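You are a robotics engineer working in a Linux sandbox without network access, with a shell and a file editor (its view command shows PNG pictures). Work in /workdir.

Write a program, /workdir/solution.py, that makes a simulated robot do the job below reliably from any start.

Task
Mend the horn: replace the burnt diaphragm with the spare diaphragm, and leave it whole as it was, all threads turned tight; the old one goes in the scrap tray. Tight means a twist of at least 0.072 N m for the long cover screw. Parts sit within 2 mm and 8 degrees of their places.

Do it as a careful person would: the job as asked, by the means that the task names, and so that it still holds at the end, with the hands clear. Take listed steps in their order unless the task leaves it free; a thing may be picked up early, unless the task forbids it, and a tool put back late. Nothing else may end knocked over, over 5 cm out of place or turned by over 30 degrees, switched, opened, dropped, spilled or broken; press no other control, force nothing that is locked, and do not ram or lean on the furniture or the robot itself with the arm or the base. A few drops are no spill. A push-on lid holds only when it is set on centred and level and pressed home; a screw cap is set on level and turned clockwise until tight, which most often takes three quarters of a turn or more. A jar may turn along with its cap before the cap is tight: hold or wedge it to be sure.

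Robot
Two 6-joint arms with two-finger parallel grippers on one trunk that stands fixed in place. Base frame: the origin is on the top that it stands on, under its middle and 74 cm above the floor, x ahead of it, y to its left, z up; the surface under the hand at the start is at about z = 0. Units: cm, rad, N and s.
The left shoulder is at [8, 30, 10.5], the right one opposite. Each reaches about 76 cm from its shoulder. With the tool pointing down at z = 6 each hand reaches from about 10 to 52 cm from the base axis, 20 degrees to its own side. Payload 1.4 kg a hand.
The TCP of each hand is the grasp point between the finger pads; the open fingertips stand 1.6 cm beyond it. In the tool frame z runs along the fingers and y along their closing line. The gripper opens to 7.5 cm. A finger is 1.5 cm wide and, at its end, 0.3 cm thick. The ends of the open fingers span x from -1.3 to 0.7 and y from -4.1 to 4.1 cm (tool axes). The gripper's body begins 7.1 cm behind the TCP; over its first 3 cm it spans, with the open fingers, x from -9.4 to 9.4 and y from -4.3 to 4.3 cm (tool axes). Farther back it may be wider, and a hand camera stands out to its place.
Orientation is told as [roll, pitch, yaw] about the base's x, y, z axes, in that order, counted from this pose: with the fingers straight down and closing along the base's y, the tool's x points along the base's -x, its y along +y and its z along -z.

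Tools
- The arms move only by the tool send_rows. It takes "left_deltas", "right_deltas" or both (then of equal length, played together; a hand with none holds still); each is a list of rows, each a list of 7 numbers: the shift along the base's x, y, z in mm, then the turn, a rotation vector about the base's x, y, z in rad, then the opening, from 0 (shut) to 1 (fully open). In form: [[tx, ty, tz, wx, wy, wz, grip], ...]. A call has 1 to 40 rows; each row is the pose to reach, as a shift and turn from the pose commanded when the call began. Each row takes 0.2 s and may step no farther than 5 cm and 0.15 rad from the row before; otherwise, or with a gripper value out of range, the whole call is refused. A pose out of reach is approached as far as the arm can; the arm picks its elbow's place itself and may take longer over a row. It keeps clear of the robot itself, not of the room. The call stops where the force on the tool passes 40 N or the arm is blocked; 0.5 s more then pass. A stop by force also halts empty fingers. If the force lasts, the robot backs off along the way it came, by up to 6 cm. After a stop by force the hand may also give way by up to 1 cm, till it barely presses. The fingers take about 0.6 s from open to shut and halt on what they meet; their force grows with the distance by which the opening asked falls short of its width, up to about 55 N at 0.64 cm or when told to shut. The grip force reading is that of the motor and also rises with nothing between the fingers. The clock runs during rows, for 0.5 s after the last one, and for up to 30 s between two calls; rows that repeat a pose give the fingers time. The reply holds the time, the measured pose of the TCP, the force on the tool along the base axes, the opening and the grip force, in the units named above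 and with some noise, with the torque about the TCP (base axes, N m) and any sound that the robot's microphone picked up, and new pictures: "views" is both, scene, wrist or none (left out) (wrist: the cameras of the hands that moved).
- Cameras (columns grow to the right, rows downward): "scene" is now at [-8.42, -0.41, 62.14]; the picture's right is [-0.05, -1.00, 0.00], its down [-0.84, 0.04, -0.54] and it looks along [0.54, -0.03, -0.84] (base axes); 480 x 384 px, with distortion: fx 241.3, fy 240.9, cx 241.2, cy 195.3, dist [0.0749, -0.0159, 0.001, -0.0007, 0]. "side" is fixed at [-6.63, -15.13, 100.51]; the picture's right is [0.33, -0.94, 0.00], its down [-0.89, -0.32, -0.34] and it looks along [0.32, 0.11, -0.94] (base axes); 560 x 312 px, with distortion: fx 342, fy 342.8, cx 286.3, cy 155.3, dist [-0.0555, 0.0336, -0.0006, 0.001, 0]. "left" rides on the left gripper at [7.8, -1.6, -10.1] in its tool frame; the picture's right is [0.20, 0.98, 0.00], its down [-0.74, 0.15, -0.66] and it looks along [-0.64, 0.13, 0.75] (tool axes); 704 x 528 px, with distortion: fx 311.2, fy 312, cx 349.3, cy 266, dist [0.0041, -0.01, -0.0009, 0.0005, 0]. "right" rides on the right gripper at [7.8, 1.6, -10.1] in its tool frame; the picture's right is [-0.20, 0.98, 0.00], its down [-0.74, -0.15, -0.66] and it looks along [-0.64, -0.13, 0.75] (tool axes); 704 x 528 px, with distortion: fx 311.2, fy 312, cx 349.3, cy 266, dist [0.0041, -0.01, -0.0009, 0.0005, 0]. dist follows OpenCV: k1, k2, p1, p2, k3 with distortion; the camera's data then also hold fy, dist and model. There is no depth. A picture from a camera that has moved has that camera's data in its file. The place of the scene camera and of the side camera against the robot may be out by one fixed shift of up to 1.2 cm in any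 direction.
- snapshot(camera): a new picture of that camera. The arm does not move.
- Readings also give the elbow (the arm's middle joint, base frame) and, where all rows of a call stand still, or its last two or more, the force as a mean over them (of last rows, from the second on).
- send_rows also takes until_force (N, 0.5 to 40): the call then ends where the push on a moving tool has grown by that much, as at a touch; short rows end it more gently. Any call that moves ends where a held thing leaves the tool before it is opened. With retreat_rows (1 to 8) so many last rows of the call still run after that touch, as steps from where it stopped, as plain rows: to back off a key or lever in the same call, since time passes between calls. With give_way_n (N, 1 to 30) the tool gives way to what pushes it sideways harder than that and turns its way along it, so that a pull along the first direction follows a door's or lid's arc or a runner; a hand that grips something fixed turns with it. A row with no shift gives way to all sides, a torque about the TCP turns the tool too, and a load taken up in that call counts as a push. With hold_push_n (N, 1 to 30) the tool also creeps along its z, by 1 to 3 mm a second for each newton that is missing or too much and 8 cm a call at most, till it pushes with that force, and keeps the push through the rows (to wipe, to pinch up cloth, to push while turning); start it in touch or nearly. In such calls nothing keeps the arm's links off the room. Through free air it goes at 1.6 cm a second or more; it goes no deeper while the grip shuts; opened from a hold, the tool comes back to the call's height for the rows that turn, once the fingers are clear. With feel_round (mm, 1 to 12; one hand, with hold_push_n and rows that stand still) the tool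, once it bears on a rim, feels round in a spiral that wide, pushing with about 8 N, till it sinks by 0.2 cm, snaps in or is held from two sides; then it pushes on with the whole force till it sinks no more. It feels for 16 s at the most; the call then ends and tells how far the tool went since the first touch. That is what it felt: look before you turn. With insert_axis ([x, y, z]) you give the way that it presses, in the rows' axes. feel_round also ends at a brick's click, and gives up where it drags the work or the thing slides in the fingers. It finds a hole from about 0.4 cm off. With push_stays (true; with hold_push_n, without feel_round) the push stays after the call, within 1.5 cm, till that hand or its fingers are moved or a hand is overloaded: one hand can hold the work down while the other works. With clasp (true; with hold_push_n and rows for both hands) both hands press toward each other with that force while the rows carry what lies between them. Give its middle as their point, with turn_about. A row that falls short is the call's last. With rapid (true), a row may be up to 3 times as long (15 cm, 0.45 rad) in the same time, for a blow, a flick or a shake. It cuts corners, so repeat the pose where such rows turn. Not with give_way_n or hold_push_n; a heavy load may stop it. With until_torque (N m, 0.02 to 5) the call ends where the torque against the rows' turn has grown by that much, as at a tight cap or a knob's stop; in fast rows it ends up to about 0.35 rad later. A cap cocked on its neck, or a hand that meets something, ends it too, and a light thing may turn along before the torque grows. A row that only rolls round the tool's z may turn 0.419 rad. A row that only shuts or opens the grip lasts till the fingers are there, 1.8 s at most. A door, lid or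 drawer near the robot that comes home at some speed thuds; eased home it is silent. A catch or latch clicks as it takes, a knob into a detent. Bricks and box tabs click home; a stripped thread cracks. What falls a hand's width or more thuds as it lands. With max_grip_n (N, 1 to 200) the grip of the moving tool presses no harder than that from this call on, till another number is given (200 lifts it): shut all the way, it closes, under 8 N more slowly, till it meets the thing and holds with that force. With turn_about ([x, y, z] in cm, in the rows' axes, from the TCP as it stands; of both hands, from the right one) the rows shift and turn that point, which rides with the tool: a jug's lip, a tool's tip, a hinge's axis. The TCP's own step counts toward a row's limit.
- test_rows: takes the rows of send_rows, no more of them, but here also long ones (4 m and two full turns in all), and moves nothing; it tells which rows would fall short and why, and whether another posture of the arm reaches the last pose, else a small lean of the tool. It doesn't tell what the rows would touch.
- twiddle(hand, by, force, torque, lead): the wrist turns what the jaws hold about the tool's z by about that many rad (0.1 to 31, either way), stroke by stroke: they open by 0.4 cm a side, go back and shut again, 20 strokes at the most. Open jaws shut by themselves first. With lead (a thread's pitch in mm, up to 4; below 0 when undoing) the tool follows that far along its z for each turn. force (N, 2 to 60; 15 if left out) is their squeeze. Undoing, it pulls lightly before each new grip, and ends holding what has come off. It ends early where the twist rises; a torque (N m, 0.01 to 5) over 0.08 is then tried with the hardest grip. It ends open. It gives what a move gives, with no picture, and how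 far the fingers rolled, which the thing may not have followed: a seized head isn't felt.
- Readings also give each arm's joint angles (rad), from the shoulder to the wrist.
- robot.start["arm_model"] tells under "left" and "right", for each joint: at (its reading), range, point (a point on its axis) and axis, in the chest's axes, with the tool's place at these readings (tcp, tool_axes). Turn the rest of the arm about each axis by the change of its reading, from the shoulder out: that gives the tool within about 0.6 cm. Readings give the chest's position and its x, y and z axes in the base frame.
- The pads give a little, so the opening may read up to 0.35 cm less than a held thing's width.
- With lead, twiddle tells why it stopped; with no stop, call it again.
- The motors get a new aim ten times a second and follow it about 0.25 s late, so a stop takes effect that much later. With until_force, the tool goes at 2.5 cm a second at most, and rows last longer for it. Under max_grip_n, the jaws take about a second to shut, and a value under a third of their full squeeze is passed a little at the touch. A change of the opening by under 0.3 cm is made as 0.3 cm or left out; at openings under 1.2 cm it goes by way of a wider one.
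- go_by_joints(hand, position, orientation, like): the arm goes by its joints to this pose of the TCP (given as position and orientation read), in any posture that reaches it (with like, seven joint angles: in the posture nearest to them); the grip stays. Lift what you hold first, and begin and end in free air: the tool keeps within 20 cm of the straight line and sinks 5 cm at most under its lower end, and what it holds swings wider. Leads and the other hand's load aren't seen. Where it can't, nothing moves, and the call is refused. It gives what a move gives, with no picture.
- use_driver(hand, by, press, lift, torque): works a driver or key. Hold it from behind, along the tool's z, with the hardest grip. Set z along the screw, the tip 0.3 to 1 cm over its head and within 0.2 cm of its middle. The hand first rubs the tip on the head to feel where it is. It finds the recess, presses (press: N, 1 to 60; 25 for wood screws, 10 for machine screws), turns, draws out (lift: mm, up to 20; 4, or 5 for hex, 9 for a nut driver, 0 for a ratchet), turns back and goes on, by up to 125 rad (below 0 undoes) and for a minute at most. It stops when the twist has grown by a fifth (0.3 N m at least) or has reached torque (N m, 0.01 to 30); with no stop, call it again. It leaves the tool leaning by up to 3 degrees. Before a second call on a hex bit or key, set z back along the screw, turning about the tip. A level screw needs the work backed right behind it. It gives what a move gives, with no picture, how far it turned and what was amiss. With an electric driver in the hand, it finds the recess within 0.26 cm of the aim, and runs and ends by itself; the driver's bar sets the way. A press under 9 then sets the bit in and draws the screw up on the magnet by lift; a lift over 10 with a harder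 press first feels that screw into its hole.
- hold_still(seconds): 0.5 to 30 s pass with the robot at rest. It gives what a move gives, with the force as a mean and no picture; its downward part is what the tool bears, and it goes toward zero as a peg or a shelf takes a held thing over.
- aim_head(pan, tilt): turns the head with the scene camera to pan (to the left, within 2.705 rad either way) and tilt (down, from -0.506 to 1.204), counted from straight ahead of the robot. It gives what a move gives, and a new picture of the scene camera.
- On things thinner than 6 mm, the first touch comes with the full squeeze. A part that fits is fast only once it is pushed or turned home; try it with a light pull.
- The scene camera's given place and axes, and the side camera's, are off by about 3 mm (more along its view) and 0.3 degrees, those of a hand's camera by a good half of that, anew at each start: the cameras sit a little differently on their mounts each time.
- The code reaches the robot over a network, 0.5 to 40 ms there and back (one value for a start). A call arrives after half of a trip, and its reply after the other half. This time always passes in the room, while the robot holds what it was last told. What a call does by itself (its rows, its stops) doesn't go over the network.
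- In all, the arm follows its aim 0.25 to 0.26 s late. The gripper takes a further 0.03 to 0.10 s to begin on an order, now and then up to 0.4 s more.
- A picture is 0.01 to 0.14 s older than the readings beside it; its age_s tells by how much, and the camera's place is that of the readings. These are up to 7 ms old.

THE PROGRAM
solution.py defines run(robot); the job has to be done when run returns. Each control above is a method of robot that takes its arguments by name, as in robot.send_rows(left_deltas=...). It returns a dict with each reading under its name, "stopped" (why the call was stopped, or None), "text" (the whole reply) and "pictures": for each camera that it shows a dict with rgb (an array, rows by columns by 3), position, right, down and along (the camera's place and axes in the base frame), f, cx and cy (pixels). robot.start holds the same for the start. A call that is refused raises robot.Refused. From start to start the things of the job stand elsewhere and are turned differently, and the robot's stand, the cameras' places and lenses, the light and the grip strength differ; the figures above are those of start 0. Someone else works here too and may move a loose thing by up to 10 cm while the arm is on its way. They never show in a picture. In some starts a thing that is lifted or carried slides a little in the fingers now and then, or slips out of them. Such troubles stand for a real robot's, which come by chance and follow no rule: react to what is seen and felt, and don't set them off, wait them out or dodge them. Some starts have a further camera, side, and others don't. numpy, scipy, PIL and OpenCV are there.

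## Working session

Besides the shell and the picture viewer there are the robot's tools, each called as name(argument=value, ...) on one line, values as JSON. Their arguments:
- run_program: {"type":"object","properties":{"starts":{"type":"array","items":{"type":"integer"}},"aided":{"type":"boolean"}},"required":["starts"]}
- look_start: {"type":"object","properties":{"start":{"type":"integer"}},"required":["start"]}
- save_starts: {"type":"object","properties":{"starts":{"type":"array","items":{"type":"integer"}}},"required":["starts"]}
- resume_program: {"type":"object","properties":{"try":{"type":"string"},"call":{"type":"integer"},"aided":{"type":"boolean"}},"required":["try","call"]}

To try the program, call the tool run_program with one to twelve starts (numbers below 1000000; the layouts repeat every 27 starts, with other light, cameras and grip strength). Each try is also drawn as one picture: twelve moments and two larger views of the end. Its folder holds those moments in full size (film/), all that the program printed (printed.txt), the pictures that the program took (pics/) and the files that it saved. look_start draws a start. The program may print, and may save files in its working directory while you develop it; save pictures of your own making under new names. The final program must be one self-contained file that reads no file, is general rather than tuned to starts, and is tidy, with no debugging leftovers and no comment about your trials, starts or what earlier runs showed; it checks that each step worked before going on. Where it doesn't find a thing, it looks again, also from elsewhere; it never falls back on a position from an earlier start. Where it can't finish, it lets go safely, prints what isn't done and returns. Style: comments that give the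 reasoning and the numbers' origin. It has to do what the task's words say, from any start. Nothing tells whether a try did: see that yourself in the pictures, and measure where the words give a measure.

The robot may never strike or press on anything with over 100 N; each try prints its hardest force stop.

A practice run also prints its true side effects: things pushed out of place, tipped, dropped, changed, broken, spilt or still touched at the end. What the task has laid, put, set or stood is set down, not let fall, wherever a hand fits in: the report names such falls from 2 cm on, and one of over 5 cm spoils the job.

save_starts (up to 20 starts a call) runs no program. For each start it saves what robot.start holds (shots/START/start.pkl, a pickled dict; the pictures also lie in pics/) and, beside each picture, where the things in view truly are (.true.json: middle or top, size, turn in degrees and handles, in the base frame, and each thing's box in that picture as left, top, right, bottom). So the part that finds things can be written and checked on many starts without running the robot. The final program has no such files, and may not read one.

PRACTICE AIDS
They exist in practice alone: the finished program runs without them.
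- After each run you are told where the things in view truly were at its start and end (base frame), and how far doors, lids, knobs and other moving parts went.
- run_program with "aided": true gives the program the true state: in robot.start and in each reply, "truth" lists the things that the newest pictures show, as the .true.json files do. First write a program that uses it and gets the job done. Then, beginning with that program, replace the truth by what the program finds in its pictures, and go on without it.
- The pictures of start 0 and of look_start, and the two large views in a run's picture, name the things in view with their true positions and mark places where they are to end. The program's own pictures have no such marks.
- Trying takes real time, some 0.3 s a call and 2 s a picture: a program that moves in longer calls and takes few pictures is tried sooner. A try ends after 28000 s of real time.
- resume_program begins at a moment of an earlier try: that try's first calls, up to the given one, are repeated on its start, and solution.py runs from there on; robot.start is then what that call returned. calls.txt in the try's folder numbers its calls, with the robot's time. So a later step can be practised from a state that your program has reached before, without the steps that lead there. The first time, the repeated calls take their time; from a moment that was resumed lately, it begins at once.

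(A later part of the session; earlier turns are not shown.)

```bash
cd /workdir; cat src/g_job.py src/h_run.py; cat dev/harness.py dev/mk.sh dev/build.py dev/lg.sh dev/ed.py
```

```text
# ---------------------------------------------------------------- the driver and the job

# The hand holds the driver upright by its body, leaning by 45 degrees so as to reach high enough.
HOLD = hand_pose([.7, 0, 16.4], 0, np.pi / 4)
WEIGHT = 3.1                # of the driver, from the wrist's force reading
TIGHT, LOOSE = 10.7, 11.1   # the height of a screw's head in either state
RECESS = .3                 # how far the tip sinks into a head


class Job(Fitter):
    """The steps of the repair. The right hand works the driver while the left hand's camera watches."""

    def upright_at(self, tip, yaw):
        """The right hand's pose that has the driver upright with its tip there."""
        return upright(tip, yaw) @ inv(self.driver.local)

    def holster_yaw(self, height):
        """The driver's turn with its tip at that height in the block: up high the hand can't turn far."""
        bearing = self.right.bearing(self.hole())
        swing = wrap(yaw_of(self.block.pose @ self.stood) - bearing)
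        return bearing + np.interp(height, (1, 7), (swing, np.clip(swing, -.35, .35)))

    def hole(self):
        return apply(self.block.pose, STAND)

    def take_driver(self):
        arm, driver = self.right, self.driver
        for _ in range(3):
            self.inspect(self.block, arm)
            self.travel(arm, driver.pose @ shift(x=-9) @ HOLD)
            for back in (4, 0, None):
                if driver not in self.see(arm, self.block, driver):
                    break
                if back is not None:
                    arm.go(driver.pose @ shift(x=-back) @ HOLD)
            else:
                arm.settle(driver.pose @ HOLD, (.15, .15, .15), .02)
                arm.grip(0, max_grip_n=200)
                if abs(arm.width - 4.16) < .3:
                    break
                arm.grip(7.5)
            arm.go(driver.pose @ shift(x=-9) @ HOLD)
        else:
            raise GiveUp('the driver could not be gripped')
        self.stood = driver.local
        self.take(arm, driver)
        self.see(arm, driver, self.block)
        place = driver.pose[:2, 3]
        arm.forces['weight'] = (apply(driver.local, 15.5 * UP), WEIGHT * UP)
        for height in (2, 4, 6.3, 9.5):
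            arm.go(self.upright_at([*place, height], self.holster_yaw(height)), pace=1)
            if height == 6.3:
                self.mouth = arm.q, driver.local, self.block.pose
        self.see(arm, driver)

    def over_screw(self, k, height, offset=(0, 0)):
        tip = apply(self.horn.pose, [*BOLTS[k] + offset, height])
        return self.upright_at(tip, self.right.bearing(tip))

    def tip_from(self, k):
        """Where the driver's tip is: sideways from screw k, and over the table."""
        return apply(inv(self.horn.pose), self.driver.pose[:3, 3]) - [*BOLTS[k], 0]

    def watchpoints(self, k):
        """Two readings of the left arm, the nearer first, that show screw k from well apart."""
        middle, points = apply(self.horn.pose, [*BOLTS[k] / 2, 0]), []
        for swings in ((.35, .2, 0), (-.7, -.55, -.4)):
            for back, swing in itertools.product((14, 17), swings):
                q = self.left.reach(upright(middle, self.left.bearing(middle) + swing) @ hand_pose([-back, 0, 17], 0, np.pi / 4))
                if q is not None and self.room(self.left, [q])[0] > 3:
                    points.append(q)
                    break
        return sorted(points, key=lambda q: abs(q - self.left.q).max())

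    def watch(self):
        """Refine the horn's and the driver's poses by the left hand's camera; False if either is missed."""
        view = self.picture(self.left)
        return self.fit(view, self.left, self.horn) and self.fit(view, self.left, self.driver)

    def press(self, anchor, *forces):
        """Bear down with each force in turn, by aims that lead the readings anchor by the joints' give."""
        arm, aims = self.right, []
        for force in forces:
            arm.forces['press'] = (self.driver.local[:3, 3], -force * UP)
            aims.append(anchor + arm.trim + arm.strain(anchor))
        arm.send(aims)
        # The friction takes a varying part of the force, and so the give varies.
        arm.loosen(.0015)

    def aim_driver(self, k, height, offset):
        """Bring the tip to that height over screw k; False if the horn or the driver isn't seen."""
        arm = self.right
        self.travel(arm, self.over_screw(k, 12.8))
        self.driver.loosen([.1, .02, .1, .003, .015, .003], arm.pose @ shift(*PINCH))
        self.see(arm, self.driver)
        for number, q in enumerate(self.watchpoints(k)):
            self.travel(self.left, q)
            if not self.watch():
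                return False
            if number == 0:
                arm.go(self.over_screw(k, height + .2, offset), pace=.8)
        for _ in range(3):
            arm.settle(self.over_screw(k, height, offset), (.05, .05, .25), .025, self.driver.local[:3, 3])
            if not self.watch():
                return False
            if np.linalg.norm(self.tip_from(k)[:2] - offset) < .08:
                break
        return True

    def on_screw(self, k, low, high):
        """Whether the tip is seen in the recess of screw k with its head between those heights."""
        return self.watch() and np.linalg.norm(self.tip_from(k)[:2]) < .25 and low < self.tip_from(k)[2] + RECESS < high

    def run_motor(self, anchor, forces):
        """Bear down till the clutch clicks; True if it did, None if the tip slipped off."""
        start = self.driver.pose[:3, 3]
        for force in forces:
            self.press(anchor, force, force)
            if 'click' in self.right.reply['text']:
                return True
            if np.linalg.norm((self.driver.pose[:3, 3] - start) * [1, 1, .5]) > .8:
                return None
        return False

    def run_driver(self, k, top, tighten):
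        """Sink the tip into screw k, whose head is no higher than top, and run the motor; True if it has done."""
        arm, tip = self.right, self.driver.local[:3, 3]
        arm.dip(TIGHT - RECESS - .05 - self.tip_from(k)[2], tip)
        anchor, done = arm.q, False
        self.press(anchor, 2, 4, 4)
        if self.on_screw(k, 0, top + RECESS / 2):
            # The motor starts at about 8 N and needs some 4 s for the screw's 4 mm of thread. Going in,
            # the screw draws away from the tip, and the harder push also keeps the horn from turning along.
            clicked = self.run_motor(anchor, (7, 10, 13, *([17] * 12 if tighten else [15] * 5)))
            if clicked:
                # The clutch lets go at about 0.2 N m. That twist stays in the wrist and would jam the tip.
                anchor = anchor + 1.6 * (arm.q - anchor) * [0, 0, 0, 0, 1, 1]
            self.press(anchor, 13, 10, 7, 5, 5)
            head = TIGHT if tighten else LOOSE
            done = clicked is tighten and self.on_screw(k, head - .2, head + .2)
        self.press(anchor, 3, 0, 0)
        for _ in range(3):
            if arm.dip(12.3 - self.tip_from(k)[2], tip) < .7:
                break
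            self.press(arm.q, -1, -2, 0, 0)
        return done

    def drive(self, k, tighten):
        """Run screw k in till it is tight, or out till it is free."""
        top = LOOSE if tighten else TIGHT
        for offset in ((0, 0), (0, 0), (.12, 0), (-.06, .1), (-.06, -.1), (0, 0)):
            if not self.aim_driver(k, LOOSE + .35, offset):
                self.park_driver()
                self.inspect(self.horn, self.left)
            elif self.run_driver(k, top, tighten):
                return
            else:
                top = LOOSE
        raise GiveUp(f'screw {k + 1} could not be turned')

    def drive_all(self, tighten):
        self.inspect(self.horn, self.left)
        self.travel(self.left, self.watchpoints(0)[0])
        for k in (2, 0, 1):
            self.drive(k, tighten)
        self.park_driver()

    def park_driver(self):
        self.travel(self.right, self.upright_at([25, -33, 14], -.15))

    def drives_in(self):
        """Whether the way bar's green end is pushed in, which leaves the red end standing out."""
        view = self.picture(self.right)
        label, shares = labels(view), []
        for colour, side in (('green', 1), ('red', -1)):
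            end = [[-.4, side * y, BAR + z] for y in (2.35, 2.55, 2.75) for z in (-.25, 0, .25)]
            u, v = view.pixel(apply(inv(view.pose) @ self.driver.pose, end)).round().astype(int).T
            shares.append(np.mean(label[v.clip(0, len(label) - 1), u] == list(MATERIALS).index(colour)))
        return shares[1] > shares[0]

    def reverse_driver(self):
        """Push the way bar's green end in with the shut fingers of the left hand."""
        left, driver = self.left, self.driver

        def poke(y):
            return driver.pose @ hand_pose([0, y, BAR - .1], -np.pi / 2, 1.3) @ shift(z=-1.9)

        # Here, above everything on the table, the bar points at the left arm and both arms have room.
        self.stand_back(left)
        self.travel(self.right, self.upright_at([26, -14, 15], .45))
        for _ in range(4):
            self.see(self.right, driver)
            if self.drives_in():
                break
            self.travel(left, poke(12))
            left.grip(7.5)
            self.see(left, driver)
            left.grip(0, max_grip_n=20)
            left.go(poke(5))
            self.see(left, driver)
            left.settle(poke(4), (.15, .15, .15), .04, 1.9 * UP)
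            # The soft arms give by about 2 cm before the bar snaps over.
            away = poke(12)
            for pose in [poke(y) for y in np.arange(3.2, -.5, -.6)]:
                left.go(pose, pace=.5)
                if 'click' in left.reply['text']:
                    break
            left.go(away)
            left.trim[:] = 0
        else:
            raise GiveUp('the driver could not be set to drive in')
        left.grip(7.5)
        self.park_driver()

    def return_driver(self):
        """Stand the driver in its hole again, feeling for the hole with the tip."""
        arm, driver = self.right, self.driver
        self.inspect(self.block, arm)
        self.see(arm, driver)
        # Going back to the readings at which the tip left the hole cancels the arm's errors.
        q, local, block = self.mouth
        moved = np.linalg.norm(self.hole() - apply(block, STAND)) > 1
        place = (self.hole() if moved else apply(arm.truly(q)[0], local[:3, 3]))[:2]
        self.travel(arm, self.upright_at([*place, 9.5], self.holster_yaw(9.5)))
        # The hole takes a tip that is 3 mm off, so tries 4 mm apart leave no gaps.
        offsets = [(0, 0)] + [(r * np.cos(a), r * np.sin(a)) for r, n in ((.4, 6), (.8, 12))
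                              for a in np.linspace(0, 2 * np.pi, n, endpoint=False)]
        for offset in offsets:
            tip = driver.local[:3, 3]
            arm.settle(arm.above(self.upright_at([*place + offset, 6.8], self.holster_yaw(7)), .9, tip), (.1, .1, .25), .025, tip)
            arm.dip(5.6 - driver.pose[2, 3], tip)
            if driver.pose[2, 3] < 6.2:
                break
            arm.dip(7.8 - driver.pose[2, 3], tip)
        else:
            raise GiveUp('the hole in the tool block was not found')
        place = driver.pose[:2, 3]
        for height in (4, 2.3, 1):
            arm.go(self.upright_at([*place, height], self.holster_yaw(height)), pace=.8)
        arm.dip(STAND[2] - .15 - driver.pose[2, 3], tip)
        if driver.pose[2, 3] > 2:
            raise GiveUp('the driver does not go down into its hole')
        away = driver.pose @ shift(x=-9) @ HOLD
        driver.hand_to(self.block)
        arm.let_go(7.5)
        arm.go(away)

    def open_horn(self):
        for part in (self.ring, self.burnt):
            part.put(shift(z=PARTS[part.name].seat), [.1, .1, .02, .003, .003, .03], self.horn)
        try:
            self.persist(self.cover, self.park_part)
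        except HeldDown:
            self.drive_all(False)
            self.persist(self.cover, self.park_part)

    def close_horn(self):
        # Only in its place do the screws drop into their threads, so a cover that they hold needs no second try.
        with contextlib.suppress(HeldDown):
            self.persist(self.cover, self.install)

    def clear_hands(self):
        for arm in self.arms:
            self.travel(arm, arm.folded(0))

    def steps(self):
        return [
            ('find the things', self.survey),
            ('lay the spare diaphragm ready', lambda: self.persist(self.spare, self.make_ready)),
            ('take the driver', self.take_driver),
            ('undo the cover screws', lambda: self.drive_all(False)),
            ('take off the cover', self.open_horn),
            ('take out the ring', lambda: self.persist(self.ring, self.park_part)),
            ('lay the burnt diaphragm in the scrap tray', lambda: self.persist(self.burnt, self.scrap)),
            ('put in the spare diaphragm', lambda: self.persist(self.spare, self.install)),
            ('put in the ring', lambda: self.persist(self.ring, self.install)),
            ('put on the cover', self.close_horn),
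            ('set the driver to drive in', self.reverse_driver),
            ('tighten the cover screws', lambda: self.drive_all(True)),
            ('put the driver back', self.return_driver),
            ('take the hands away', self.clear_hands)]


def run(robot):
    job = Job(robot)
    steps = job.steps()
    for number, (_, step) in enumerate(steps):
        try:
            step()
        except (GiveUp, robot.Refused) as trouble:
            print(f'Stopped: {trouble}. Not done:', '; '.join(name for name, _ in steps[number:]))
            return
from lib import *
import functools,traceback
TN={'horn':('speaker horn',0),'cover':('blue driver cover',0),'ring':('ring',0),'burnt diaphragm':('burnt diaphragm',0),'spare diaphragm':('spare diaphragm',0),
    'driver':('electric cross screwdriver shaft',0),'tool block':('tool block',0),'scrap tray':('scrap tray',0),'pad':('pink',0),'screw block':('screw block',0),'bottle':('spirit',0)}
class Rec:
    def __init__(s,r,n=0): s.r=r; s.start=r.start; s.Refused=r.Refused; s.last=dict(r.start); s.n=n; s.pic={}
    def __getattr__(s,k):
        if k.startswith('__') or k=='r': raise AttributeError(k)
        f=getattr(s.r,k)
        def g(**kw):
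            o=f(**kw); s.last={**s.last,**o}; s.n+=1
            for c,p in (o.get('pictures') or {}).items(): s.pic=dict(n=s.n,k=s.pic.get('k',-1)+1,cam=c,meta={k:v for k,v in p.items() if k!='rgb'})
            if o.get('stopped'): print('   !! STOPPED',s.n,k,o['stopped'])
            for l in o['text'].split('\n'):
                if l.strip() and not l.startswith(('left','right','chest','head','t:','picture')): print('   ##',s.n,l[:250])
            return o
        return g
def true_of(L,name):
    for t in L.get('truth') or []:
        if TN[name][0] in t['name'] and not(name=='ring' and 'ring' not in t['name'].split()): return t
def err(job,t):
    x=true_of(job.robot.last,t.name)
    if not x or not t.found: return ''
    P=t.pose
    if t.name=='driver': return 'ERR %s mm tilt %s'%(((P[:3,3]-x['pivot'])*10).round(1),((P[:2,2]-x['axis'][:2])*57).round(1))
    mid={'horn':(0,0,4.15),'cover':(.44,0,2),'ring':(0,0,.45),'tool block':(0,0,3.5),'scrap tray':(0,0,1.5),'pad':(0,0,.4),'screw block':(0,0,1.3),'bottle':(0,0,4.1)}.get(t.name,(0,0,.8))
    return 'ERR %s mm yaw %.0f tilt %s'%(((apply(P,mid)-x['centre'])*10).round(1),np.degrees(wrap(yaw_of(P)-np.radians(x['yaw']+(0 if t.name=='tool block' else 90)))),x.get('tilt'))
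_Fit=Fit; LAST=[]
import lib
class SpyFit(_Fit):
    def __init__(s,view,solids,guess,doubt,others=(),start=None):
        _Fit.__init__(s,view,solids,guess,doubt,others,start); s.args=(guess,doubt); LAST.append(s)
lib.Fit=SpyFit
DEPTH=[0]
def short(x):
    if isinstance(x,Arm): return x.side
    if isinstance(x,Thing): return x.name
    if isinstance(x,np.ndarray): return str((x[:3,3] if x.shape==(4,4) else x).round(2))
    if isinstance(x,(float,np.floating)): return '%.2f'%x
    if isinstance(x,(list,tuple)): return '('+','.join(short(y) for y in x)+')'
    if isinstance(x,View): return 'view'
    return str(x)[:40]
def traced(cls,name,result=False):
    f=getattr(cls,name)
    @functools.wraps(f)
    def g(s,*a,**k):
        tag=(s.side+'.' if isinstance(s,Arm) else '')+name+'('+', '.join(short(x) for x in a)+')'
        if not result: print(' '*DEPTH[0]+'>',tag,'#%d t%.0f'%(s.robot.n,s.robot.last['t']),flush=True)
        DEPTH[0]+=1; n0=s.robot.n
        try: r=f(s,*a,**k)
        finally: DEPTH[0]-=1
        if result:
            x=''
            if isinstance(s,Arm): x='at %s w %.2f F %s calls %d'%(s.pose[:3,3],s.width,s.reply[s.side+'_ft_force'],s.robot.n-n0)
            if name=='search' and r: x='%s yaw %.0f %s'%(a[1].pose[:3,3],np.degrees(yaw_of(a[1].pose)),err(s,a[1]))
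            print(' '*DEPTH[0]+'=',tag,short(r),x)
        elif r is not None and name not in('overview',): print(' '*DEPTH[0]+'<',name,short(r))
        return r
    setattr(cls,name,g)
for n in ('overview','hunt','inspect','pick','set_down','seat','recover','park_part','scrap','install','aim_driver','run_driver','drive','stand_back'):
    if n!='stand_back': traced(Job,n)
for n in ('search','waiting_place','drives_in'): traced(Job,n,True)
for n in ('settle','dip','grip'): traced(Arm,n,True)
_fit=Job.fit
def fit(job,view,arm,thing,*a,**k):
    cam=inv(arm.pose@arm.mount); poses={t.name:cam@t.pose for t in job.known()}
    if k.get('again'): print(' '*DEPTH[0]+'TURN again')
    LAST.clear(); r=_fit(job,view,arm,thing,*a,**k)
    if not LAST: return r
    F=LAST[0]; guess,doubt=F.args; wide=0; n=job.robot.pic['n']
    for j,W in enumerate(LAST[1:]):
        if W.sound() and W.count>1.2*F.count+3: F=W; wide=2 if W.prior[5,5]-doubt[5,5]>.009 else 1
    print(' '*DEPTH[0]+('.' if r else 'X')+' wM'[wide],n,arm.side[0],thing.name,'%.2f/%d'%(F.share,F.count),'step',(gap(guess,F.pose)*[10,10,10,57,57,57]).round(1),'sd',(np.sqrt(np.diag(doubt))*[10,10,10,57,57,57]).round(1),err(job,thing))
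    os.makedirs('fits',exist_ok=True); tag='fits/%03d_%s%s'%(n,thing.name.split()[0],'b' if a else '')
    cv2.imwrite(tag+'.jpg',draw(view,F,sc=2,pad=40))
    pickle.dump(dict(pic=job.robot.pic,hidden=np.packbits(view.hidden),guess=guess,doubt=doubt,poses=poses,name=thing.name,ok=r,cam=inv(cam),fit=F.pose,truth=job.robot.last.get('truth'),width=arm.width,mount=arm.mount),open(tag+'.pkl','wb'))
    LAST.clear(); return r
Job.fit=fit
_press=Job.press
def press(job,anchor,*F):
    _press(job,anchor,*F); L=job.robot.last
    print(' '*DEPTH[0]+'p',F,'tip',job.driver.pose[:3,3],'F',L['right_ft_force'],L['right_ft_torque'])
Job.press=press
_send=Arm.send
def send(a,aims,**o):
    q0,a0,s0=a.q.copy(),a.aim.copy(),a.slack[0]
    try: return _send(a,aims,**o)
    finally:
        with open('sends.jsonl','a') as f: f.write(json.dumps(dict(n=a.robot.n,side=a.side,q0=q0.tolist(),a0=a0.tolist(),aims=np.array(aims).tolist(),q=a.q.tolist(),slack=a.slack[0],err=a.errors.tolist(),trim=a.trim.tolist(),strain=a.strain(a.q).tolist(),t=a.reply['t'],F=a.reply[a.side+'_ft_force'],w=a.width))+'\n')
Arm.send=send
def save(job,name):
    r=job.robot; job.robot=None; keep=[a.reply for a in job.arms]
    for a in job.arms: a.robot=None; a.reply={k:v for k,v in a.reply.items() if k!='pictures'}
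    pickle.dump((job,r.n),open(name,'wb')); job.robot=r
    for a,k in zip(job.arms,keep): a.robot=r; a.reply=k
def load(robot,path):
    job,n=pickle.load(open(path,'rb')); job.robot=Rec(robot,n)
    for a in job.arms: a.robot=job.robot
    for t in job.things.values(): t.solids=MODELS[t.name]
    return job
def main(robot,state=None,first=0,last=99):
    job=load(robot,state) if state else Job(Rec(robot)); t0=time.time()
    steps=job.steps()
    for k,(name,step) in enumerate(steps):
        if k<first: continue
        save(job,'s%d.pkl'%k); print('=== STEP',k,name,'call',job.robot.n,'t',job.robot.last['t'],'real %.0f'%(time.time()-t0),flush=True)
        if k>last: return job
        try: step()
        except Exception as e:
            print('FAILED',name,repr(e)); print(''.join(traceback.format_tb(e.__traceback__)[-6:]) if not isinstance(e,GiveUp) else [f.name for f in traceback.extract_tb(e.__traceback__) if f.name!='g']); return job
    print('=== DONE call',job.robot.n,'t',job.robot.last['t'],'real %.0f'%(time.time()-t0))
    return job
def load_fit(path):
    d=pickle.load(open(path,'rb')); run=os.path.dirname(os.path.dirname(path)); p=d['pic']
    k=p['k'] if 'k' in p else sorted({int(os.path.basename(x)[:3]) for x in glob.glob(run+'/fits/*.pkl')}).index(p['n'])
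    f=sorted((x for x in glob.glob(run+'/pics/*.png') if not os.path.basename(x).startswith('000')),key=lambda x:int(os.path.basename(x).split('_')[0]))[k]
    v=View({**p['meta'],'rgb':cv2.imread(f)[:,:,::-1]}); v.hidden=np.unpackbits(d['hidden']).reshape(v.hidden.shape)>0; v.pose=d['cam']; d['others']=[(MODELS[n],T) for n,T in d['poses'].items() if n!=d['name']]
    return v,d
# usage: mk.sh [args of main]
cat > /workdir/solution.py <<EE
import sys; sys.path.insert(0,'/workdir/dev')
import harness
def run(robot):
    harness.main(robot,$1)
EE
import glob,sys
def text(parts='abcdefgh'):
    return ''.join(open(f).read() for f in sorted(glob.glob('/workdir/src/[%s]_*.py'%parts)))
if __name__=='__main__':
    open('/workdir/solution.py','w').write(text())
# usage: lg.sh RUN [from-step] [to-step]  brief log
f=/workdir/runs/$1/printed.txt
sed -n "/=== STEP ${2:-0} /,/=== STEP ${3:-99} /p" $f | cut -c1-${W:-170}
def sub(f,a,b,n=1):
    f='/workdir/src/'+{'a':'a_head','b':'b_vision','c':'c_arm','d':'d_models','e':'e_bench','f':'f_parts','g':'g_job','h':'h_run'}[f]+'.py'
    s=open(f).read(); assert s.count(a)>=1,(f,a); assert n==0 or s.count(a)==1,('many',a); open(f,'w').write(s.replace(a,b))
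```

```bash
cd /workdir; bash dev/lg.sh 032_start4 1 2 | cut -c1-260 | head -90
```

```text
=== STEP 1 lay the spare diaphragm ready call 15 t 46.1 real 24
> inspect(spare diaphragm, right, left) #15 t46
 = search(view, spare diaphragm) True [ 14.2  -20.63   0.  ] yaw -172 ERR [-4.   3.7  0. ] mm yaw -3 tilt 0
 .  17 r spare diaphragm 0.61/102 step [-0.  -0.   0.   1.5 -0.2  0. ] sd [12.7 12.4  5.7  6.9  6.9  5.9] ERR [-4.  4.  0.] mm yaw -3 tilt 0
> park_part(spare diaphragm) #17 t50
 = waiting_place(spare diaphragm, (right,left)) (right,[ 0.08 -0.08  2.69],[ 13.8  -15.35   0.  ]) 
 > pick(right, spare diaphragm, [ 0.08 -0.08  2.69]) #17 t50
  = right.grip(7.50) None at [ 16.11 -18.62   8.45] w 7.50 F [0.5, 0.5, -0.4] calls 1
  .  20 r spare diaphragm 0.84/132 step [ 0.9  1.7  1.7 -0.4 -0.5  0.2] sd [3.2 3.4 3.2 1.1 1.  1.4] ERR [-6.3  1.1 -1.5] mm yaw -3 tilt 0
  TURN again
  .  22 r spare diaphragm 0.91/136 step [ 2.  -0.5 -0.5  0.1 -0.2 -4.3] sd [0.4 0.4 0.5 0.4 0.4 2.3] ERR [-7.2  5.1  0.3] mm yaw -3 tilt 0
  .  24 r spare diaphragm 0.86/123 step [ 0.9 -0.1 -0.  -0.1  0.   0.1] sd [0.4 0.4 0.4 0.3 0.4 0.3] ERR [-7.2  4.4  0.3] mm yaw -4 tilt 0
  = right.settle([ 13.86 -20.43   2.72], (0.15,0.15,0.10), 0.03) False at [ 15.67 -18.67   6.52] w 7.50 F [0.0, 1.7, -0.9] calls 10
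  = right.grip(0) None at [ 15.55 -18.99   6.34] w 0.00 F [0.4, -0.9, 0.5] calls 1
  = right.grip(7.50) None at [ 15.78 -18.86   6.39] w 7.48 F [0.8, 1.0, 0.8] calls 1
  = right.dip(3) 0.01 at [ 16.91 -18.76   9.54] w 7.48 F [0.8, 0.3, -0.7] calls 3
 < pick False
< park_part False
> inspect(spare diaphragm, right, left) #39 t84
 = search(view, spare diaphragm) True [ 7.56 14.8   0.  ] yaw -145 ERR [-70.4 358.    0. ] mm yaw 24 tilt 0
 X  41 r spare diaphragm 0.44/64 step [-2.2 -2.7 22.2  2.7 -3.7  0.7] sd [13.9 12.7  6.5  6.8  6.9  5.8] ERR [-70.4 358.    0. ] mm yaw 24 tilt 0
 = search(view, spare diaphragm) True [ 0.75 -0.28  0.  ] yaw -102 ERR [-138.5  207.2    0. ] mm yaw 67 tilt 0
 X  44 l spare diaphragm 0.36/33 step [ 6.3  5.2  5.2  0.8 -4.2  0.3] sd [13.9 13.9  9.   6.9  7.   6. ] ERR [-138.5  207.2    0. ] mm yaw 67 tilt 0
 > hunt(spare diaphragm) #44 t103
  > overview() #44 t103
  = search(view, spare diaphragm) True [ 15.75 -21.05   0.  ] yaw -160 ERR [11.5 -0.5  0. ] mm yaw 9 tilt 0
 = search(view, spare diaphragm) True [ 14.28 -20.72   0.  ] yaw -172 ERR [-3.2  2.8  0. ] mm yaw -3 tilt 0
 X  50 r spare diaphragm 0.41/69 step [ 0.1  0.  -2.1  1.8 -4.4  0. ] sd [12.3 12.3  5.4  6.9  6.9  5.8] ERR [-3.2  2.8  0. ] mm yaw -3 tilt 0
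 = search(view, spare diaphragm) True [ 13.9  -21.27   0.  ] yaw -171 ERR [-7.  -2.7  0. ] mm yaw -2 tilt 0
 .  53 l spare diaphragm 0.97/150 step [ 0.   0.   5.9  2.3 -0.7  0. ] sd [14.2 12.8  7.2  6.9  6.9  5.9] ERR [-7.2 -0.9  2.9] mm yaw -2 tilt 0
> park_part(spare diaphragm) #53 t134
 = waiting_place(spare diaphragm, (right,left)) (left,[-0.34 -0.59  2.49],[29.6   0.21  0.  ]) 
 > pick(left, spare diaphragm, [-0.34 -0.59  2.49]) #53 t134
  = left.grip(7.50) None at [ 14.02 -20.76   7.4 ] w 7.50 F [0.1, 1.1, -1.1] calls 1
  .  56 l spare diaphragm 0.83/113 step [-7.6 -0.7  1.4 -0.5  0.7 -0.4] sd [3.3 3.8 2.9 0.8 0.6 0.5] ERR [-7.  -0.7  2.7] mm yaw -1 tilt 0
  TURN again
  .w 58 l spare diaphragm 0.82/111 step [-2.9 -0.7 -0.2 -0.1  0.1  4.9] sd [0.5 0.6 0.4 0.3 0.3 2.3] ERR [-7.4 -0.5  2.5] mm yaw -1 tilt 0
  .  60 l spare diaphragm 0.82/111 step [-0. -0. -0. -0. -0.  0.] sd [0.4 0.6 0.3 0.2 0.2 0.3] ERR [-7.4 -0.5  2.6] mm yaw -1 tilt 0
  = left.settle([ 14.08 -20.4    2.74], (0.15,0.15,0.10), 0.03) False at [ 13.28 -21.02   7.  ] w 7.50 F [-1.0, 3.4, -0.5] calls 10
  = left.grip(0) None at [ 13.28 -21.02   7.  ] w 0.00 F [-0.9, 3.8, 0.0] calls 1
  = left.grip(7.50) None at [ 13.28 -21.02   7.  ] w 7.50 F [-1.5, 3.6, -0.2] calls 1
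  = left.dip(3) 1.92 at [ 13.28 -21.12   8.24] w 7.50 F [-1.0, -0.4, -2.5] calls 1
 < pick False
< park_part False
> inspect(spare diaphragm, right, left) #73 t162
 = search(view, spare diaphragm) True [ 13.62 -21.23   0.  ] yaw -170 ERR [-9.8 -2.3  0. ] mm yaw -1 tilt 0
 .  75 l spare diaphragm 0.97/146 step [ 0.   0.   2.2  1.3 -0.1  0. ] sd [12.7 12.4  6.2  6.9  6.9  5.8] ERR [-9.9 -1.9  1.4] mm yaw -1 tilt 0
> park_part(spare diaphragm) #75 t166
 = waiting_place(spare diaphragm, (right,left)) (left,[-0.34 -0.59  2.49],[31.85 27.38  0.  ]) 
 > pick(left, spare diaphragm, [-0.34 -0.59  2.49]) #75 t166
  = left.grip(7.50) None at [ 14.11 -20.91   7.13] w 7.50 F [-1.2, 1.7, -0.7] calls 1
  .  78 l spare diaphragm 0.76/103 step [ 0.8 -1.4  0.4 -0.5  0.2 -0.4] sd [1.5 1.8 1.6 0.6 0.5 0.5] ERR [-10.3  -0.9   1.8] mm yaw -1 tilt 0
  .  80 l spare diaphragm 0.77/103 step [ 0.1 -0.4 -0.4 -0.1  0.  -0.1] sd [0.3 0.4 0.4 0.3 0.3 0.3] ERR [-10.8  -0.7   1.7] mm yaw -2 tilt 0
  .  82 l spare diaphragm 0.77/102 step [ 0.  -0.1 -0.1 -0.1  0.  -0.1] sd [0.3 0.3 0.3 0.2 0.2 0.2] ERR [-10.9  -0.7   1.6] mm yaw -2 tilt 0
  = left.settle([ 13.74 -20.42   2.65], (0.15,0.15,0.10), 0.03) False at [ 14.13 -20.83   6.69] w 7.50 F [1.1, -1.2, 1.7] calls 10
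  = left.grip(0) None at [ 14.13 -20.48   6.04] w 0.00 F [-1.4, 2.1, -0.1] calls 1
  = left.grip(7.50) None at [ 14.15 -20.33   5.59] w 7.50 F [-0.3, 2.2, 0.2] calls 1
  = left.dip(3) 1.68 at [ 14.21 -20.35   6.63] w 7.50 F [1.0, -3.2, -0.7] calls 1
 < pick False
< park_part False
> inspect(spare diaphragm, right, left) #95 t192
 = search(view, spare diaphragm) True [ 13.49 -21.18   0.  ] yaw -170 ERR [-11.1  -1.8   0. ] mm yaw -1 tilt 0
 .  97 l spare diaphragm 0.94/140 step [ 0.   0.   1.8  1.  -0.2  0. ] sd [12.7 12.5  5.9  6.9  6.9  5.8] ERR [-11.1  -1.5   1.3] mm yaw -1 tilt 0
> park_part(spare diaphragm) #97 t196
 = waiting_place(spare diaphragm, (right,left)) (left,[-0.34 -0.59  2.49],[31.85 27.38  0.  ]) 
 > pick(left, spare diaphragm, [-0.34 -0.59  2.49]) #97 t196
  = left.grip(7.50) None at [ 13.75 -21.02   6.98] w 7.50 F [1.0, -0.6, 1.0] calls 1
  .  101 l spare diaphragm 0.79/106 step [-1.1 -0.5  0.3 -0.2  0.4 -0.2] sd [1.7 1.6 1.4 0.5 0.5 0.5] ERR [-10.3  -1.2   1.6] mm yaw -1 tilt 0
  .  103 l spare diaphragm 0.77/103 step [-0.2 -0.   0.  -0.   0.  -0.1] sd [0.3 0.4 0.3 0.3 0.3 0.3] ERR [-10.2  -1.1   1.5] mm yaw -1 tilt 0
  .  105 l spare diaphragm 0.78/104 step [-0.1  0.   0.  -0.   0.  -0. ] sd [0.3 0.3 0.3 0.2 0.2 0.2] ERR [-10.1  -1.1   1.5] mm yaw -1 tilt 0
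  = left.settle([ 13.81 -20.46   2.64], (0.15,0.15,0.10), 0.03) False at [ 13.76 -21.04   6.97] w 7.50 F [-0.4, -0.8, 1.3] calls 10
  = left.grip(0) None at [ 13.75 -21.04   6.97] w 0.00 F [0.5, 0.2, 1.1] calls 1
  = left.grip(7.50) None at [ 13.73 -20.97   6.88] w 7.50 F [0.7, -1.2, 0.7] calls 1
  = left.dip(3) 0.02 at [ 13.72 -20.71   9.26] w 7.50 F [0.9, -3.6, -0.5] calls 3
 < pick False
< park_part False
> inspect(spare diaphragm, right, left) #120 t226
 = search(view, spare diaphragm) True [ 13.63 -21.17   0.  ] yaw -170 ERR [-9.7 -1.7  0. ] mm yaw -1 tilt 0
 .  122 l spare diaphragm 0.96/147 step [ 0.   0.   0.9  0.9 -0.1  0.1] sd [12.7 12.5  5.9  6.9  6.9  5.8] ERR [-9.7 -1.5  0.6] mm yaw -1 tilt 0
> park_part(spare diaphragm) #122 t229
 = waiting_place(spare diaphragm, (right,left)) (left,[-0.34 -0.59  2.49],[31.85 27.38  0.  ]) 
 > pick(left, spare diaphragm, [-0.34 -0.59  2.49]) #122 t229
  = left.grip(7.50) None at [ 13.82 -20.41   7.31] w 7.50 F [0.3, -0.3, 1.1] calls 1
  .  125 l spare diaphragm 0.77/105 step [ 1.8 -0.8  0.3 -0.2  0.2 -0.1] sd [1.2 1.5 1.4 0.5 0.5 0.5] ERR [-11.4  -0.5   0.7] mm yaw -1 tilt 0
  .  127 l spare diaphragm 0.77/105 step [ 1.2 -0.1  0.1 -0.   0.  -0.1] sd [0.7 0.4 0.3 0.3 0.3 0.3] ERR [-11.1  -0.4   0.8] mm yaw -1 tilt 0
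  .  129 l spare diaphragm 0.77/105 step [ 0.1 -0.   0.  -0.   0.  -0. ] sd [0.3 0.3 0.3 0.2 0.2 0.2] ERR [-11.   -0.5   0.9] mm yaw -1 tilt 0
  = left.settle([ 13.72 -20.4    2.57], (0.15,0.15,0.10), 0.03) False at [ 13.88 -20.35   7.3 ] w 7.50 F [-0.7, -0.2, 1.8] calls 10
  = left.grip(0) None at [ 13.86 -20.36   6.83] w 0.00 F [-0.6, 0.8, -0.4] calls 1
  = left.grip(7.50) None at [ 13.8  -20.48   6.58] w 7.46 F [-0.4, -0.2, 1.8] calls 1
  = left.dip(3) -0.01 at [ 13.35 -20.77   8.83] w 7.46 F [0.8, 0.6, -1.6] calls 3
```

```bash
cd /workdir; grep -c '##' runs/032_start4/printed.txt; grep '##' runs/032_start4/printed.txt | head; sed -n 15,40p runs/032_start4/calls.txt | cut -c1-250; python - <<'E'
import json,numpy as np
np.set_printoptions(precision=3,suppress=True,linewidth=200)
for l in open('/workdir/runs/032_start4/sends.jsonl'):
    d=json.loads(l)
    if 18<=d['n']<=36 or 54<=d['n']<=66: print(d['n'],d['side'],'aim',np.array(d['aims'][-1]),'q',np.array(d['q']),d['F'],d['w'])
E
```

```text
0
15 46.1 s send_rows
16 48.9 s send_rows
17 49.6 s send_rows
18 58.1 s send_rows
19 59.3 s send_rows
20 60.0 s send_rows
21 62.0 s send_rows
22 62.8 s send_rows
23 64.3 s send_rows
24 65.1 s send_rows
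25 66.2 s send_rows
26 66.9 s send_rows
27 67.7 s send_rows
28 68.4 s send_rows
29 69.1 s send_rows
30 69.9 s send_rows
31 70.6 s send_rows
32 71.4 s send_rows
33 72.1 s send_rows
34 72.8 s send_rows
35 78.4 s send_rows
36 79.5 s send_rows
37 81.7 s send_rows
38 82.6 s send_rows
39 83.5 s send_rows
40 91.3 s send_rows
18 right aim [ 0.7   -1.017  2.608  1.003  1.704  1.294] q [ 0.706 -1.012  2.59   1.001  1.693  1.291] [0.4, 2.3, 2.2] 7.5
19 right aim [ 0.709 -1.014  2.592  1.002  1.693  1.29 ] q [ 0.714 -1.016  2.591  0.999  1.698  1.297] [0.5, 0.5, -0.4] 7.5
20 right aim [ 0.709 -1.014  2.592  1.002  1.693  1.29 ] q [ 0.714 -1.016  2.591  0.999  1.698  1.297] [0.2, 0.0, 0.6] 7.5
21 right aim [ 0.674 -0.737  2.607  1.018  1.68   1.255] q [ 0.706 -0.94   2.594  1.004  1.684  1.296] [-0.1, -0.9, 1.1] 7.5
22 right aim [ 0.709 -0.943  2.596  1.004  1.684  1.295] q [ 0.706 -0.934  2.594  1.003  1.684  1.295] [0.0, 0.6, 1.1] 7.5
23 right aim [ 0.678 -0.531  2.581  1.032  1.672  1.255] q [ 0.7   -0.891  2.595  1.006  1.679  1.293] [-0.1, 0.6, -0.1] 7.5
24 right aim [ 0.703 -0.894  2.597  1.007  1.679  1.292] q [ 0.7   -0.891  2.595  1.006  1.679  1.293] [-0.5, 0.4, -0.4] 7.5
25 right aim [ 0.686 -0.677  2.597  1.075  1.679  1.272] q [ 0.7   -0.891  2.595  1.006  1.679  1.293] [-1.1, 1.8, -0.6] 7.5
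26 right aim [ 0.686 -0.677  2.597  1.075  1.679  1.272] q [ 0.7   -0.891  2.595  1.006  1.679  1.293] [0.2, 1.1, -0.3] 7.5
27 right aim [ 0.686 -0.677  2.597  1.075  1.679  1.272] q [ 0.7   -0.891  2.595  1.006  1.679  1.293] [-0.6, 0.3, 0.6] 7.5
28 right aim [ 0.686 -0.677  2.597  1.075  1.679  1.272] q [ 0.7   -0.891  2.595  1.006  1.679  1.293] [-0.2, 0.6, -1.0] 7.5
29 right aim [ 0.686 -0.677  2.597  1.075  1.679  1.272] q [ 0.7   -0.891  2.595  1.006  1.679  1.293] [0.4, 1.2, -0.6] 7.5
30 right aim [ 0.686 -0.677  2.597  1.075  1.679  1.272] q [ 0.7   -0.891  2.595  1.006  1.679  1.293] [0.4, 1.6, -0.2] 7.5
31 right aim [ 0.686 -0.677  2.597  1.075  1.679  1.272] q [ 0.7   -0.891  2.595  1.006  1.679  1.293] [0.4, 0.8, 0.2] 7.5
32 right aim [ 0.686 -0.677  2.597  1.075  1.679  1.272] q [ 0.7   -0.891  2.595  1.006  1.679  1.293] [-0.2, 0.8, -0.5] 7.5
33 right aim [ 0.686 -0.677  2.597  1.075  1.679  1.272] q [ 0.7   -0.891  2.595  1.006  1.679  1.293] [0.4, 1.7, -0.6] 7.5
34 right aim [ 0.686 -0.677  2.597  1.075  1.679  1.272] q [ 0.7   -0.891  2.595  1.006  1.679  1.293] [0.0, 1.7, -0.9] 7.5
35 right aim [ 0.703 -0.894  2.597  1.007  1.679  1.292] q [ 0.7   -0.885  2.595  1.016  1.688  1.281] [0.4, -0.9, 0.5] 0.0
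36 right aim [ 0.703 -0.888  2.597  1.017  1.688  1.28 ] q [ 0.7   -0.883  2.595  1.004  1.689  1.274] [0.8, 1.0, 0.8] 7.48
54 left aim [ 1.371  0.549  1.436  0.467  1.231 -0.47 ] q [ 1.365  0.535  1.435  0.471  1.226 -0.472] [0.4, 1.4, 0.5] 7.5
55 left aim [ 1.369  0.538  1.428  0.474  1.227 -0.472] q [ 1.365  0.535  1.435  0.472  1.224 -0.474] [0.1, 1.1, -1.1] 7.5
56 left aim [ 1.369  0.538  1.428  0.474  1.227 -0.472] q [ 1.365  0.535  1.435  0.472  1.224 -0.474] [0.2, 1.5, -0.7] 7.5
57 left aim [ 1.344  0.612  1.389  0.511  1.22  -0.504] q [ 1.36   0.544  1.426  0.48   1.225 -0.477] [-0.5, 0.9, -0.2] 7.5
58 left aim [ 1.363  0.547  1.42   0.483  1.226 -0.477] q [ 1.36   0.544  1.426  0.48   1.226 -0.476] [-1.0, 3.5, -0.9] 7.5
59 left aim [ 1.339  0.652  1.39   0.512  1.226 -0.502] q [ 1.36   0.544  1.426  0.48   1.226 -0.476] [-0.7, 2.6, -1.1] 7.5
60 left aim [ 1.364  0.547  1.42   0.483  1.227 -0.477] q [ 1.36   0.544  1.426  0.48   1.226 -0.476] [-0.1, 3.2, -0.2] 7.5
61 left aim [ 1.341  0.631  1.42   0.5    1.227 -0.492] q [ 1.36   0.544  1.426  0.48   1.226 -0.476] [-0.9, 3.3, -0.5] 7.5
62 left aim [ 1.341  0.631  1.42   0.5    1.227 -0.492] q [ 1.36   0.544  1.426  0.48   1.226 -0.476] [-1.4, 3.6, -0.3] 7.5
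63 left aim [ 1.341  0.631  1.42   0.5    1.227 -0.492] q [ 1.36   0.544  1.426  0.48   1.226 -0.476] [-1.0, 2.4, -0.3] 7.5
64 left aim [ 1.341  0.631  1.42   0.5    1.227 -0.492] q [ 1.36   0.544  1.426  0.48   1.226 -0.476] [-0.3, 3.3, -0.5] 7.5
65 left aim [ 1.341  0.631  1.42   0.5    1.227 -0.492] q [ 1.36   0.544  1.426  0.48   1.226 -0.476] [-1.7, 2.7, 0.4] 7.5
66 left aim [ 1.341  0.631  1.42   0.5    1.227 -0.492] q [ 1.36   0.544  1.426  0.48   1.226 -0.476] [-1.3, 3.0, -0.5] 7.5
```

```bash
cd /workdir; ls runs/032_start4 runs/032_start4/film; cat dev/lib.py | head -60; cat dev/dry.py dev/dryall.sh
```

```text
runs/032_start4:
calls.txt
film
film.png
fits
pics
printed.txt
s0.pkl
s1.pkl
sends.jsonl
solution.py

runs/032_start4/film:
00_0s.png
01_21s.png
02_42s.png
03_70s.png
04_91s.png
05_109s.png
06_134s.png
07_159s.png
08_189s.png
09_233s.png
10_274s.png
11_318s.png
import sys,glob,pickle,time,os,json
sys.path.insert(0,'/workdir/dev')
for _f in sorted(glob.glob('/workdir/src/[a-h]_*.py')): exec(compile(open(_f).read(),_f,'exec'))
np.set_printoptions(suppress=True,precision=2,linewidth=190)
def draw(v,Fs,sc=2,pad=25,flip=True):
    im=cv2.resize(np.clip(v.rgb[:,:,::-1]*np.where(v.hidden,.7,1.25)[...,None],0,255).astype(np.uint8),None,fx=sc,fy=sc,interpolation=cv2.INTER_CUBIC)
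    al=[]
    for F in (Fs if isinstance(Fs,list) else [Fs]):
        if not hasattr(F,'points'): continue
        uv=v.pixel(apply(F.pose,F.points)); al.append(uv)
        for p,g in zip(uv,F.good): cv2.circle(im,tuple(np.round(((p+.5)*sc-.5)*16).astype(int)),14,(0,255,0) if g else (0,0,255),-1,cv2.LINE_AA,4)
    if al:
        uv=np.vstack(al); lo=np.maximum((uv.min(0)-pad)*sc,0).astype(int); hi=((uv.max(0)+pad)*sc).astype(int)
        if (hi>lo+4).all() and lo[0]<im.shape[1] and lo[1]<im.shape[0]: im=im[lo[1]:hi[1],lo[0]:hi[0]]
    return np.ascontiguousarray(im[::-1,::-1] if flip else im)
def sheet(ims,path,cols=4,size=480,labels=None):
    rows=(len(ims)+cols-1)//cols; M=np.zeros((rows*size,cols*size,3),np.uint8)
    for k,i in enumerate(ims):
        s=size/max(i.shape[:2]); i=cv2.resize(i,None,fx=s,fy=s,interpolation=cv2.INTER_AREA if s<1 else cv2.INTER_CUBIC)[:size,:size].copy()
        if labels: cv2.putText(i,str(labels[k]),(3,14),0,.5,(0,255,255),1)
        M[k//cols*size:k//cols*size+i.shape[0],k%cols*size:k%cols*size+i.shape[1]]=i
    cv2.imwrite(path,M)
def cov(t,r): return np.diag(np.r_[[t]*3,[r]*3]**2)
def calib(V,Ts,fn,p0,sig,rounds=5,others=None,doubts=None):
    """bundle adjust model parameters; Ts = first guesses of the model in each camera"""
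    from scipy.spatial import cKDTree
    names=list(p0); p=dict(p0); G=list(Ts); others=others or [()]*len(V); doubts=doubts or [cov(.5,.05)]*len(V)
    for it in range(rounds):
        F=[Fit(v,fn(p),g,d,o,start=None if it==0 else T) for v,T,g,o,d in zip(V,Ts,G,others,doubts)]; Ts=[f.pose for f in F]
        s=np.array([sig.get(n,sig['*']) for n in names]); H=np.diag(1/s**2); b=np.array([p0[n]-p[n] for n in names])/s**2
        for v,T,g,o,d in zip(V,Ts,G,others,doubts):
            E=Edges(v,fn(p),T,o)
            if len(E.points)<12: continue
            reach=[7,5,4,3,2.5,2.5,2.5,2.5][min(it,7)]
            aims,tr=match(v,E.pixels,E.normals,E.weights,reach,E.shiny); px,J=pixel_slopes(v,T,E.points,E.normals); r=((aims-px)*E.normals).sum(1)
            w=tr/(1+(3*r/reach)**2)**2/.5**2; A=[]
            base=np.vstack([x.outline(inv(T)[:3,3]) for x in fn(p)])
            for n in names:
                q=dict(p); q[n]+=.01; rows=np.vstack([x.outline(inv(T)[:3,3]) for x in fn(q)])
                if len(rows)!=len(base): q[n]-=.02; rows=np.vstack([x.outline(inv(T)[:3,3]) for x in fn(q)])
                i=cKDTree(base[:,:3]).query(E.points)[1] if len(rows)==len(base) else cKDTree(rows[:,:3]).query(E.points)[1]
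                dd=rows[i,:3]-E.points; dd-=rows[i,3:]*(dd*rows[i,3:]).sum(1)[:,None]
                A.append((J[:,:3]*dd).sum(1)/(q[n]-p[n]))
            A=np.array(A).T; K=np.linalg.inv(d); Hp=np.linalg.inv(J.T*w@J+K); B=A.T*w@J
            H+=A.T*w@A-B@Hp@B.T; b+=A.T@(w*r)-B@Hp@(J.T@(w*r)+K@gap(T,g))
        for n,x in zip(names,np.linalg.solve(H,b)): p[n]+=x
        print(it,{n:round(float(p[n]),2) for n in names},[round(float(f.share),2) for f in F])
    print('sd',dict(zip(names,np.sqrt(np.diag(np.linalg.inv(H))).round(3).tolist())))
    return p,[Fit(v,fn(p),g,d,o,start=T) for v,T,g,o,d in zip(V,Ts,G,others,doubts)]
class Fake:
    def __init__(s,start): s.start=start
def truth(L,name): return [t for t in L.get('truth',[]) if t['name'].startswith(name)]
def show_truth(L,*names):
    for t in L.get('truth',[]):
        if any(n in t['name'] for n in names): print('   T',{k:v for k,v in t.items() if k not in('box','moves','shut_open','size')})
def brief(o,side='right'): print('REPLY',' | '.join(l for l in o['text'].split('\n') if not l.startswith(('left_' if side=='right' else 'right_','chest','head',side+'_elbow',side+' joints'))))
# dry run of the planning with ideal joints and perfect sight
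import lib
from lib import *
from t22 import true_poses
Arm.PLAY=np.zeros(6); Arm.STIFFNESS=np.ones(6)*1e12
def send(a,aims,**o):
    a.rows=getattr(a,'rows',0)+len(aims); a.q=np.array(aims[-1]); a.aim=a.q.copy(); a.reply={'stopped':None,'text':'click'}
    a.width=a.opening*7.5
    if a.opening==0:
        P=apply(a.pose,PINCH)
        for t in JOB.known():
            if t.name in PARTS and np.linalg.norm(P-apply(t.pose,PARTS[t.name].grip*UP))<.2: a.width=PARTS[t.name].width
        if np.linalg.norm(a.pose[:3,3]-apply(JOB.driver.pose,[.7,0,16.4]))<.5: a.width=4.16
    return True
Arm.send=send
class Dry(Job):
    def picture(s,arm): return None
    def overview(s):
        for arm in s.arms: s.travel(arm,arm.folded(-.8*arm.mirror))
    def fit(s,*a,**k): return True
    def search(s,v,t):
        if not t.found:
            if t.name not in s.T: return False
            t.put(s.T[t.name],np.zeros(6))
        return True
    def drives_in(s): s.n=getattr(s,'n',0)+1; return s.n>1
    def run_driver(s,k,before): return (LOOSE if before==TIGHT else TIGHT)-RECESS
    def pick(s,arm,part,grip):
        P=part.pose@grip; s.notes.append('%s:%s h%.1f t%.1f sp%.1f'%(arm.side[0],part.name[:5],wrap(np.arctan2(-P[0,1],P[1,1])-arm.bearing(P[:3,3])),np.arccos(-P[2,2]),s.space(arm,part,P)) if part.holder is None else '')
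        return Job.pick(s,arm,part,grip)
    def set_down(s,arm,place): s.notes.append('>(%.0f,%.0f)'%tuple(place[:2,3])); Job.set_down(s,arm,place)
    def viewpoints(s,arm,thing):
        v=list(itertools.islice(Job.viewpoints(s,arm,thing),2))
        if len(v)<2: s.notes.append('[%d views %s %s]'%(len(v),arm.side[0],thing.name))
        return v
    def way(s,arm,stop):
        try: return Job.way(s,arm,stop)
        except GiveUp:
            if os.environ.get('DBG'):
                print('from',arm.q,arm.pose[:3,3],'to',stop,arm.truly(stop)[0][:3,3])
                for q in np.linspace(arm.q,stop,12):
                    sp=arm.spheres(q,arm.hand()); g={f'fix{k}':f.distance(sp[:,:3])-sp[:,3] for k,f in enumerate(FIXTURES)}
                    for t in s.known(arm.held): g[t.name]=np.min([x.distance(apply(inv(t.pose),sp[:,:3])) for x in t.solids],0)-sp[:,3]
                    g['table']=sp[:,2]-sp[:,3]
                    n=min(g,key=lambda n:g[n].min()); print(s.room(arm,[q]),n,g[n].min().round(1),g[n].argmin(),len(sp),sp[g[n].argmin()])
            raise
    def watchpoints(s,k):
        v=Job.watchpoints(s,k)
        if len(v)<2: s.notes.append('[%d watch %d]'%(len(v),k))
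        return v
for s in map(int,sys.argv[1:]):
    st=pickle.load(open(f'/workdir/shots/{s}/start.pkl','rb')); JOB=j=Dry(Fake(st)); j.T=true_poses(s); j.notes=[]; t0=time.time()
    if 'bottle' not in j.T: j.T['bottle']=j.T['horn']@shift(-14.5,-28)
    for name,step in j.steps():
        try: step()
        except GiveUp as e:
            import traceback
            j.notes.append('FAIL %s: %s %s'%(name,e,[f.name for f in traceback.extract_tb(e.__traceback__)][1:])); break
    print(s,'%.0fs rows %d'%(time.time()-t0,j.left.rows+j.right.rows),' '.join(n for n in j.notes if n),flush=True)
cd /workdir/dev; (timeout 550 python dry.py $(seq 0 13) > /tmp/d1.txt 2>&1 &  timeout 550 python dry.py $(seq 14 26) > /tmp/d2.txt 2>&1; wait); cat /tmp/d1.txt /tmp/d2.txt | cut -c1-420
```

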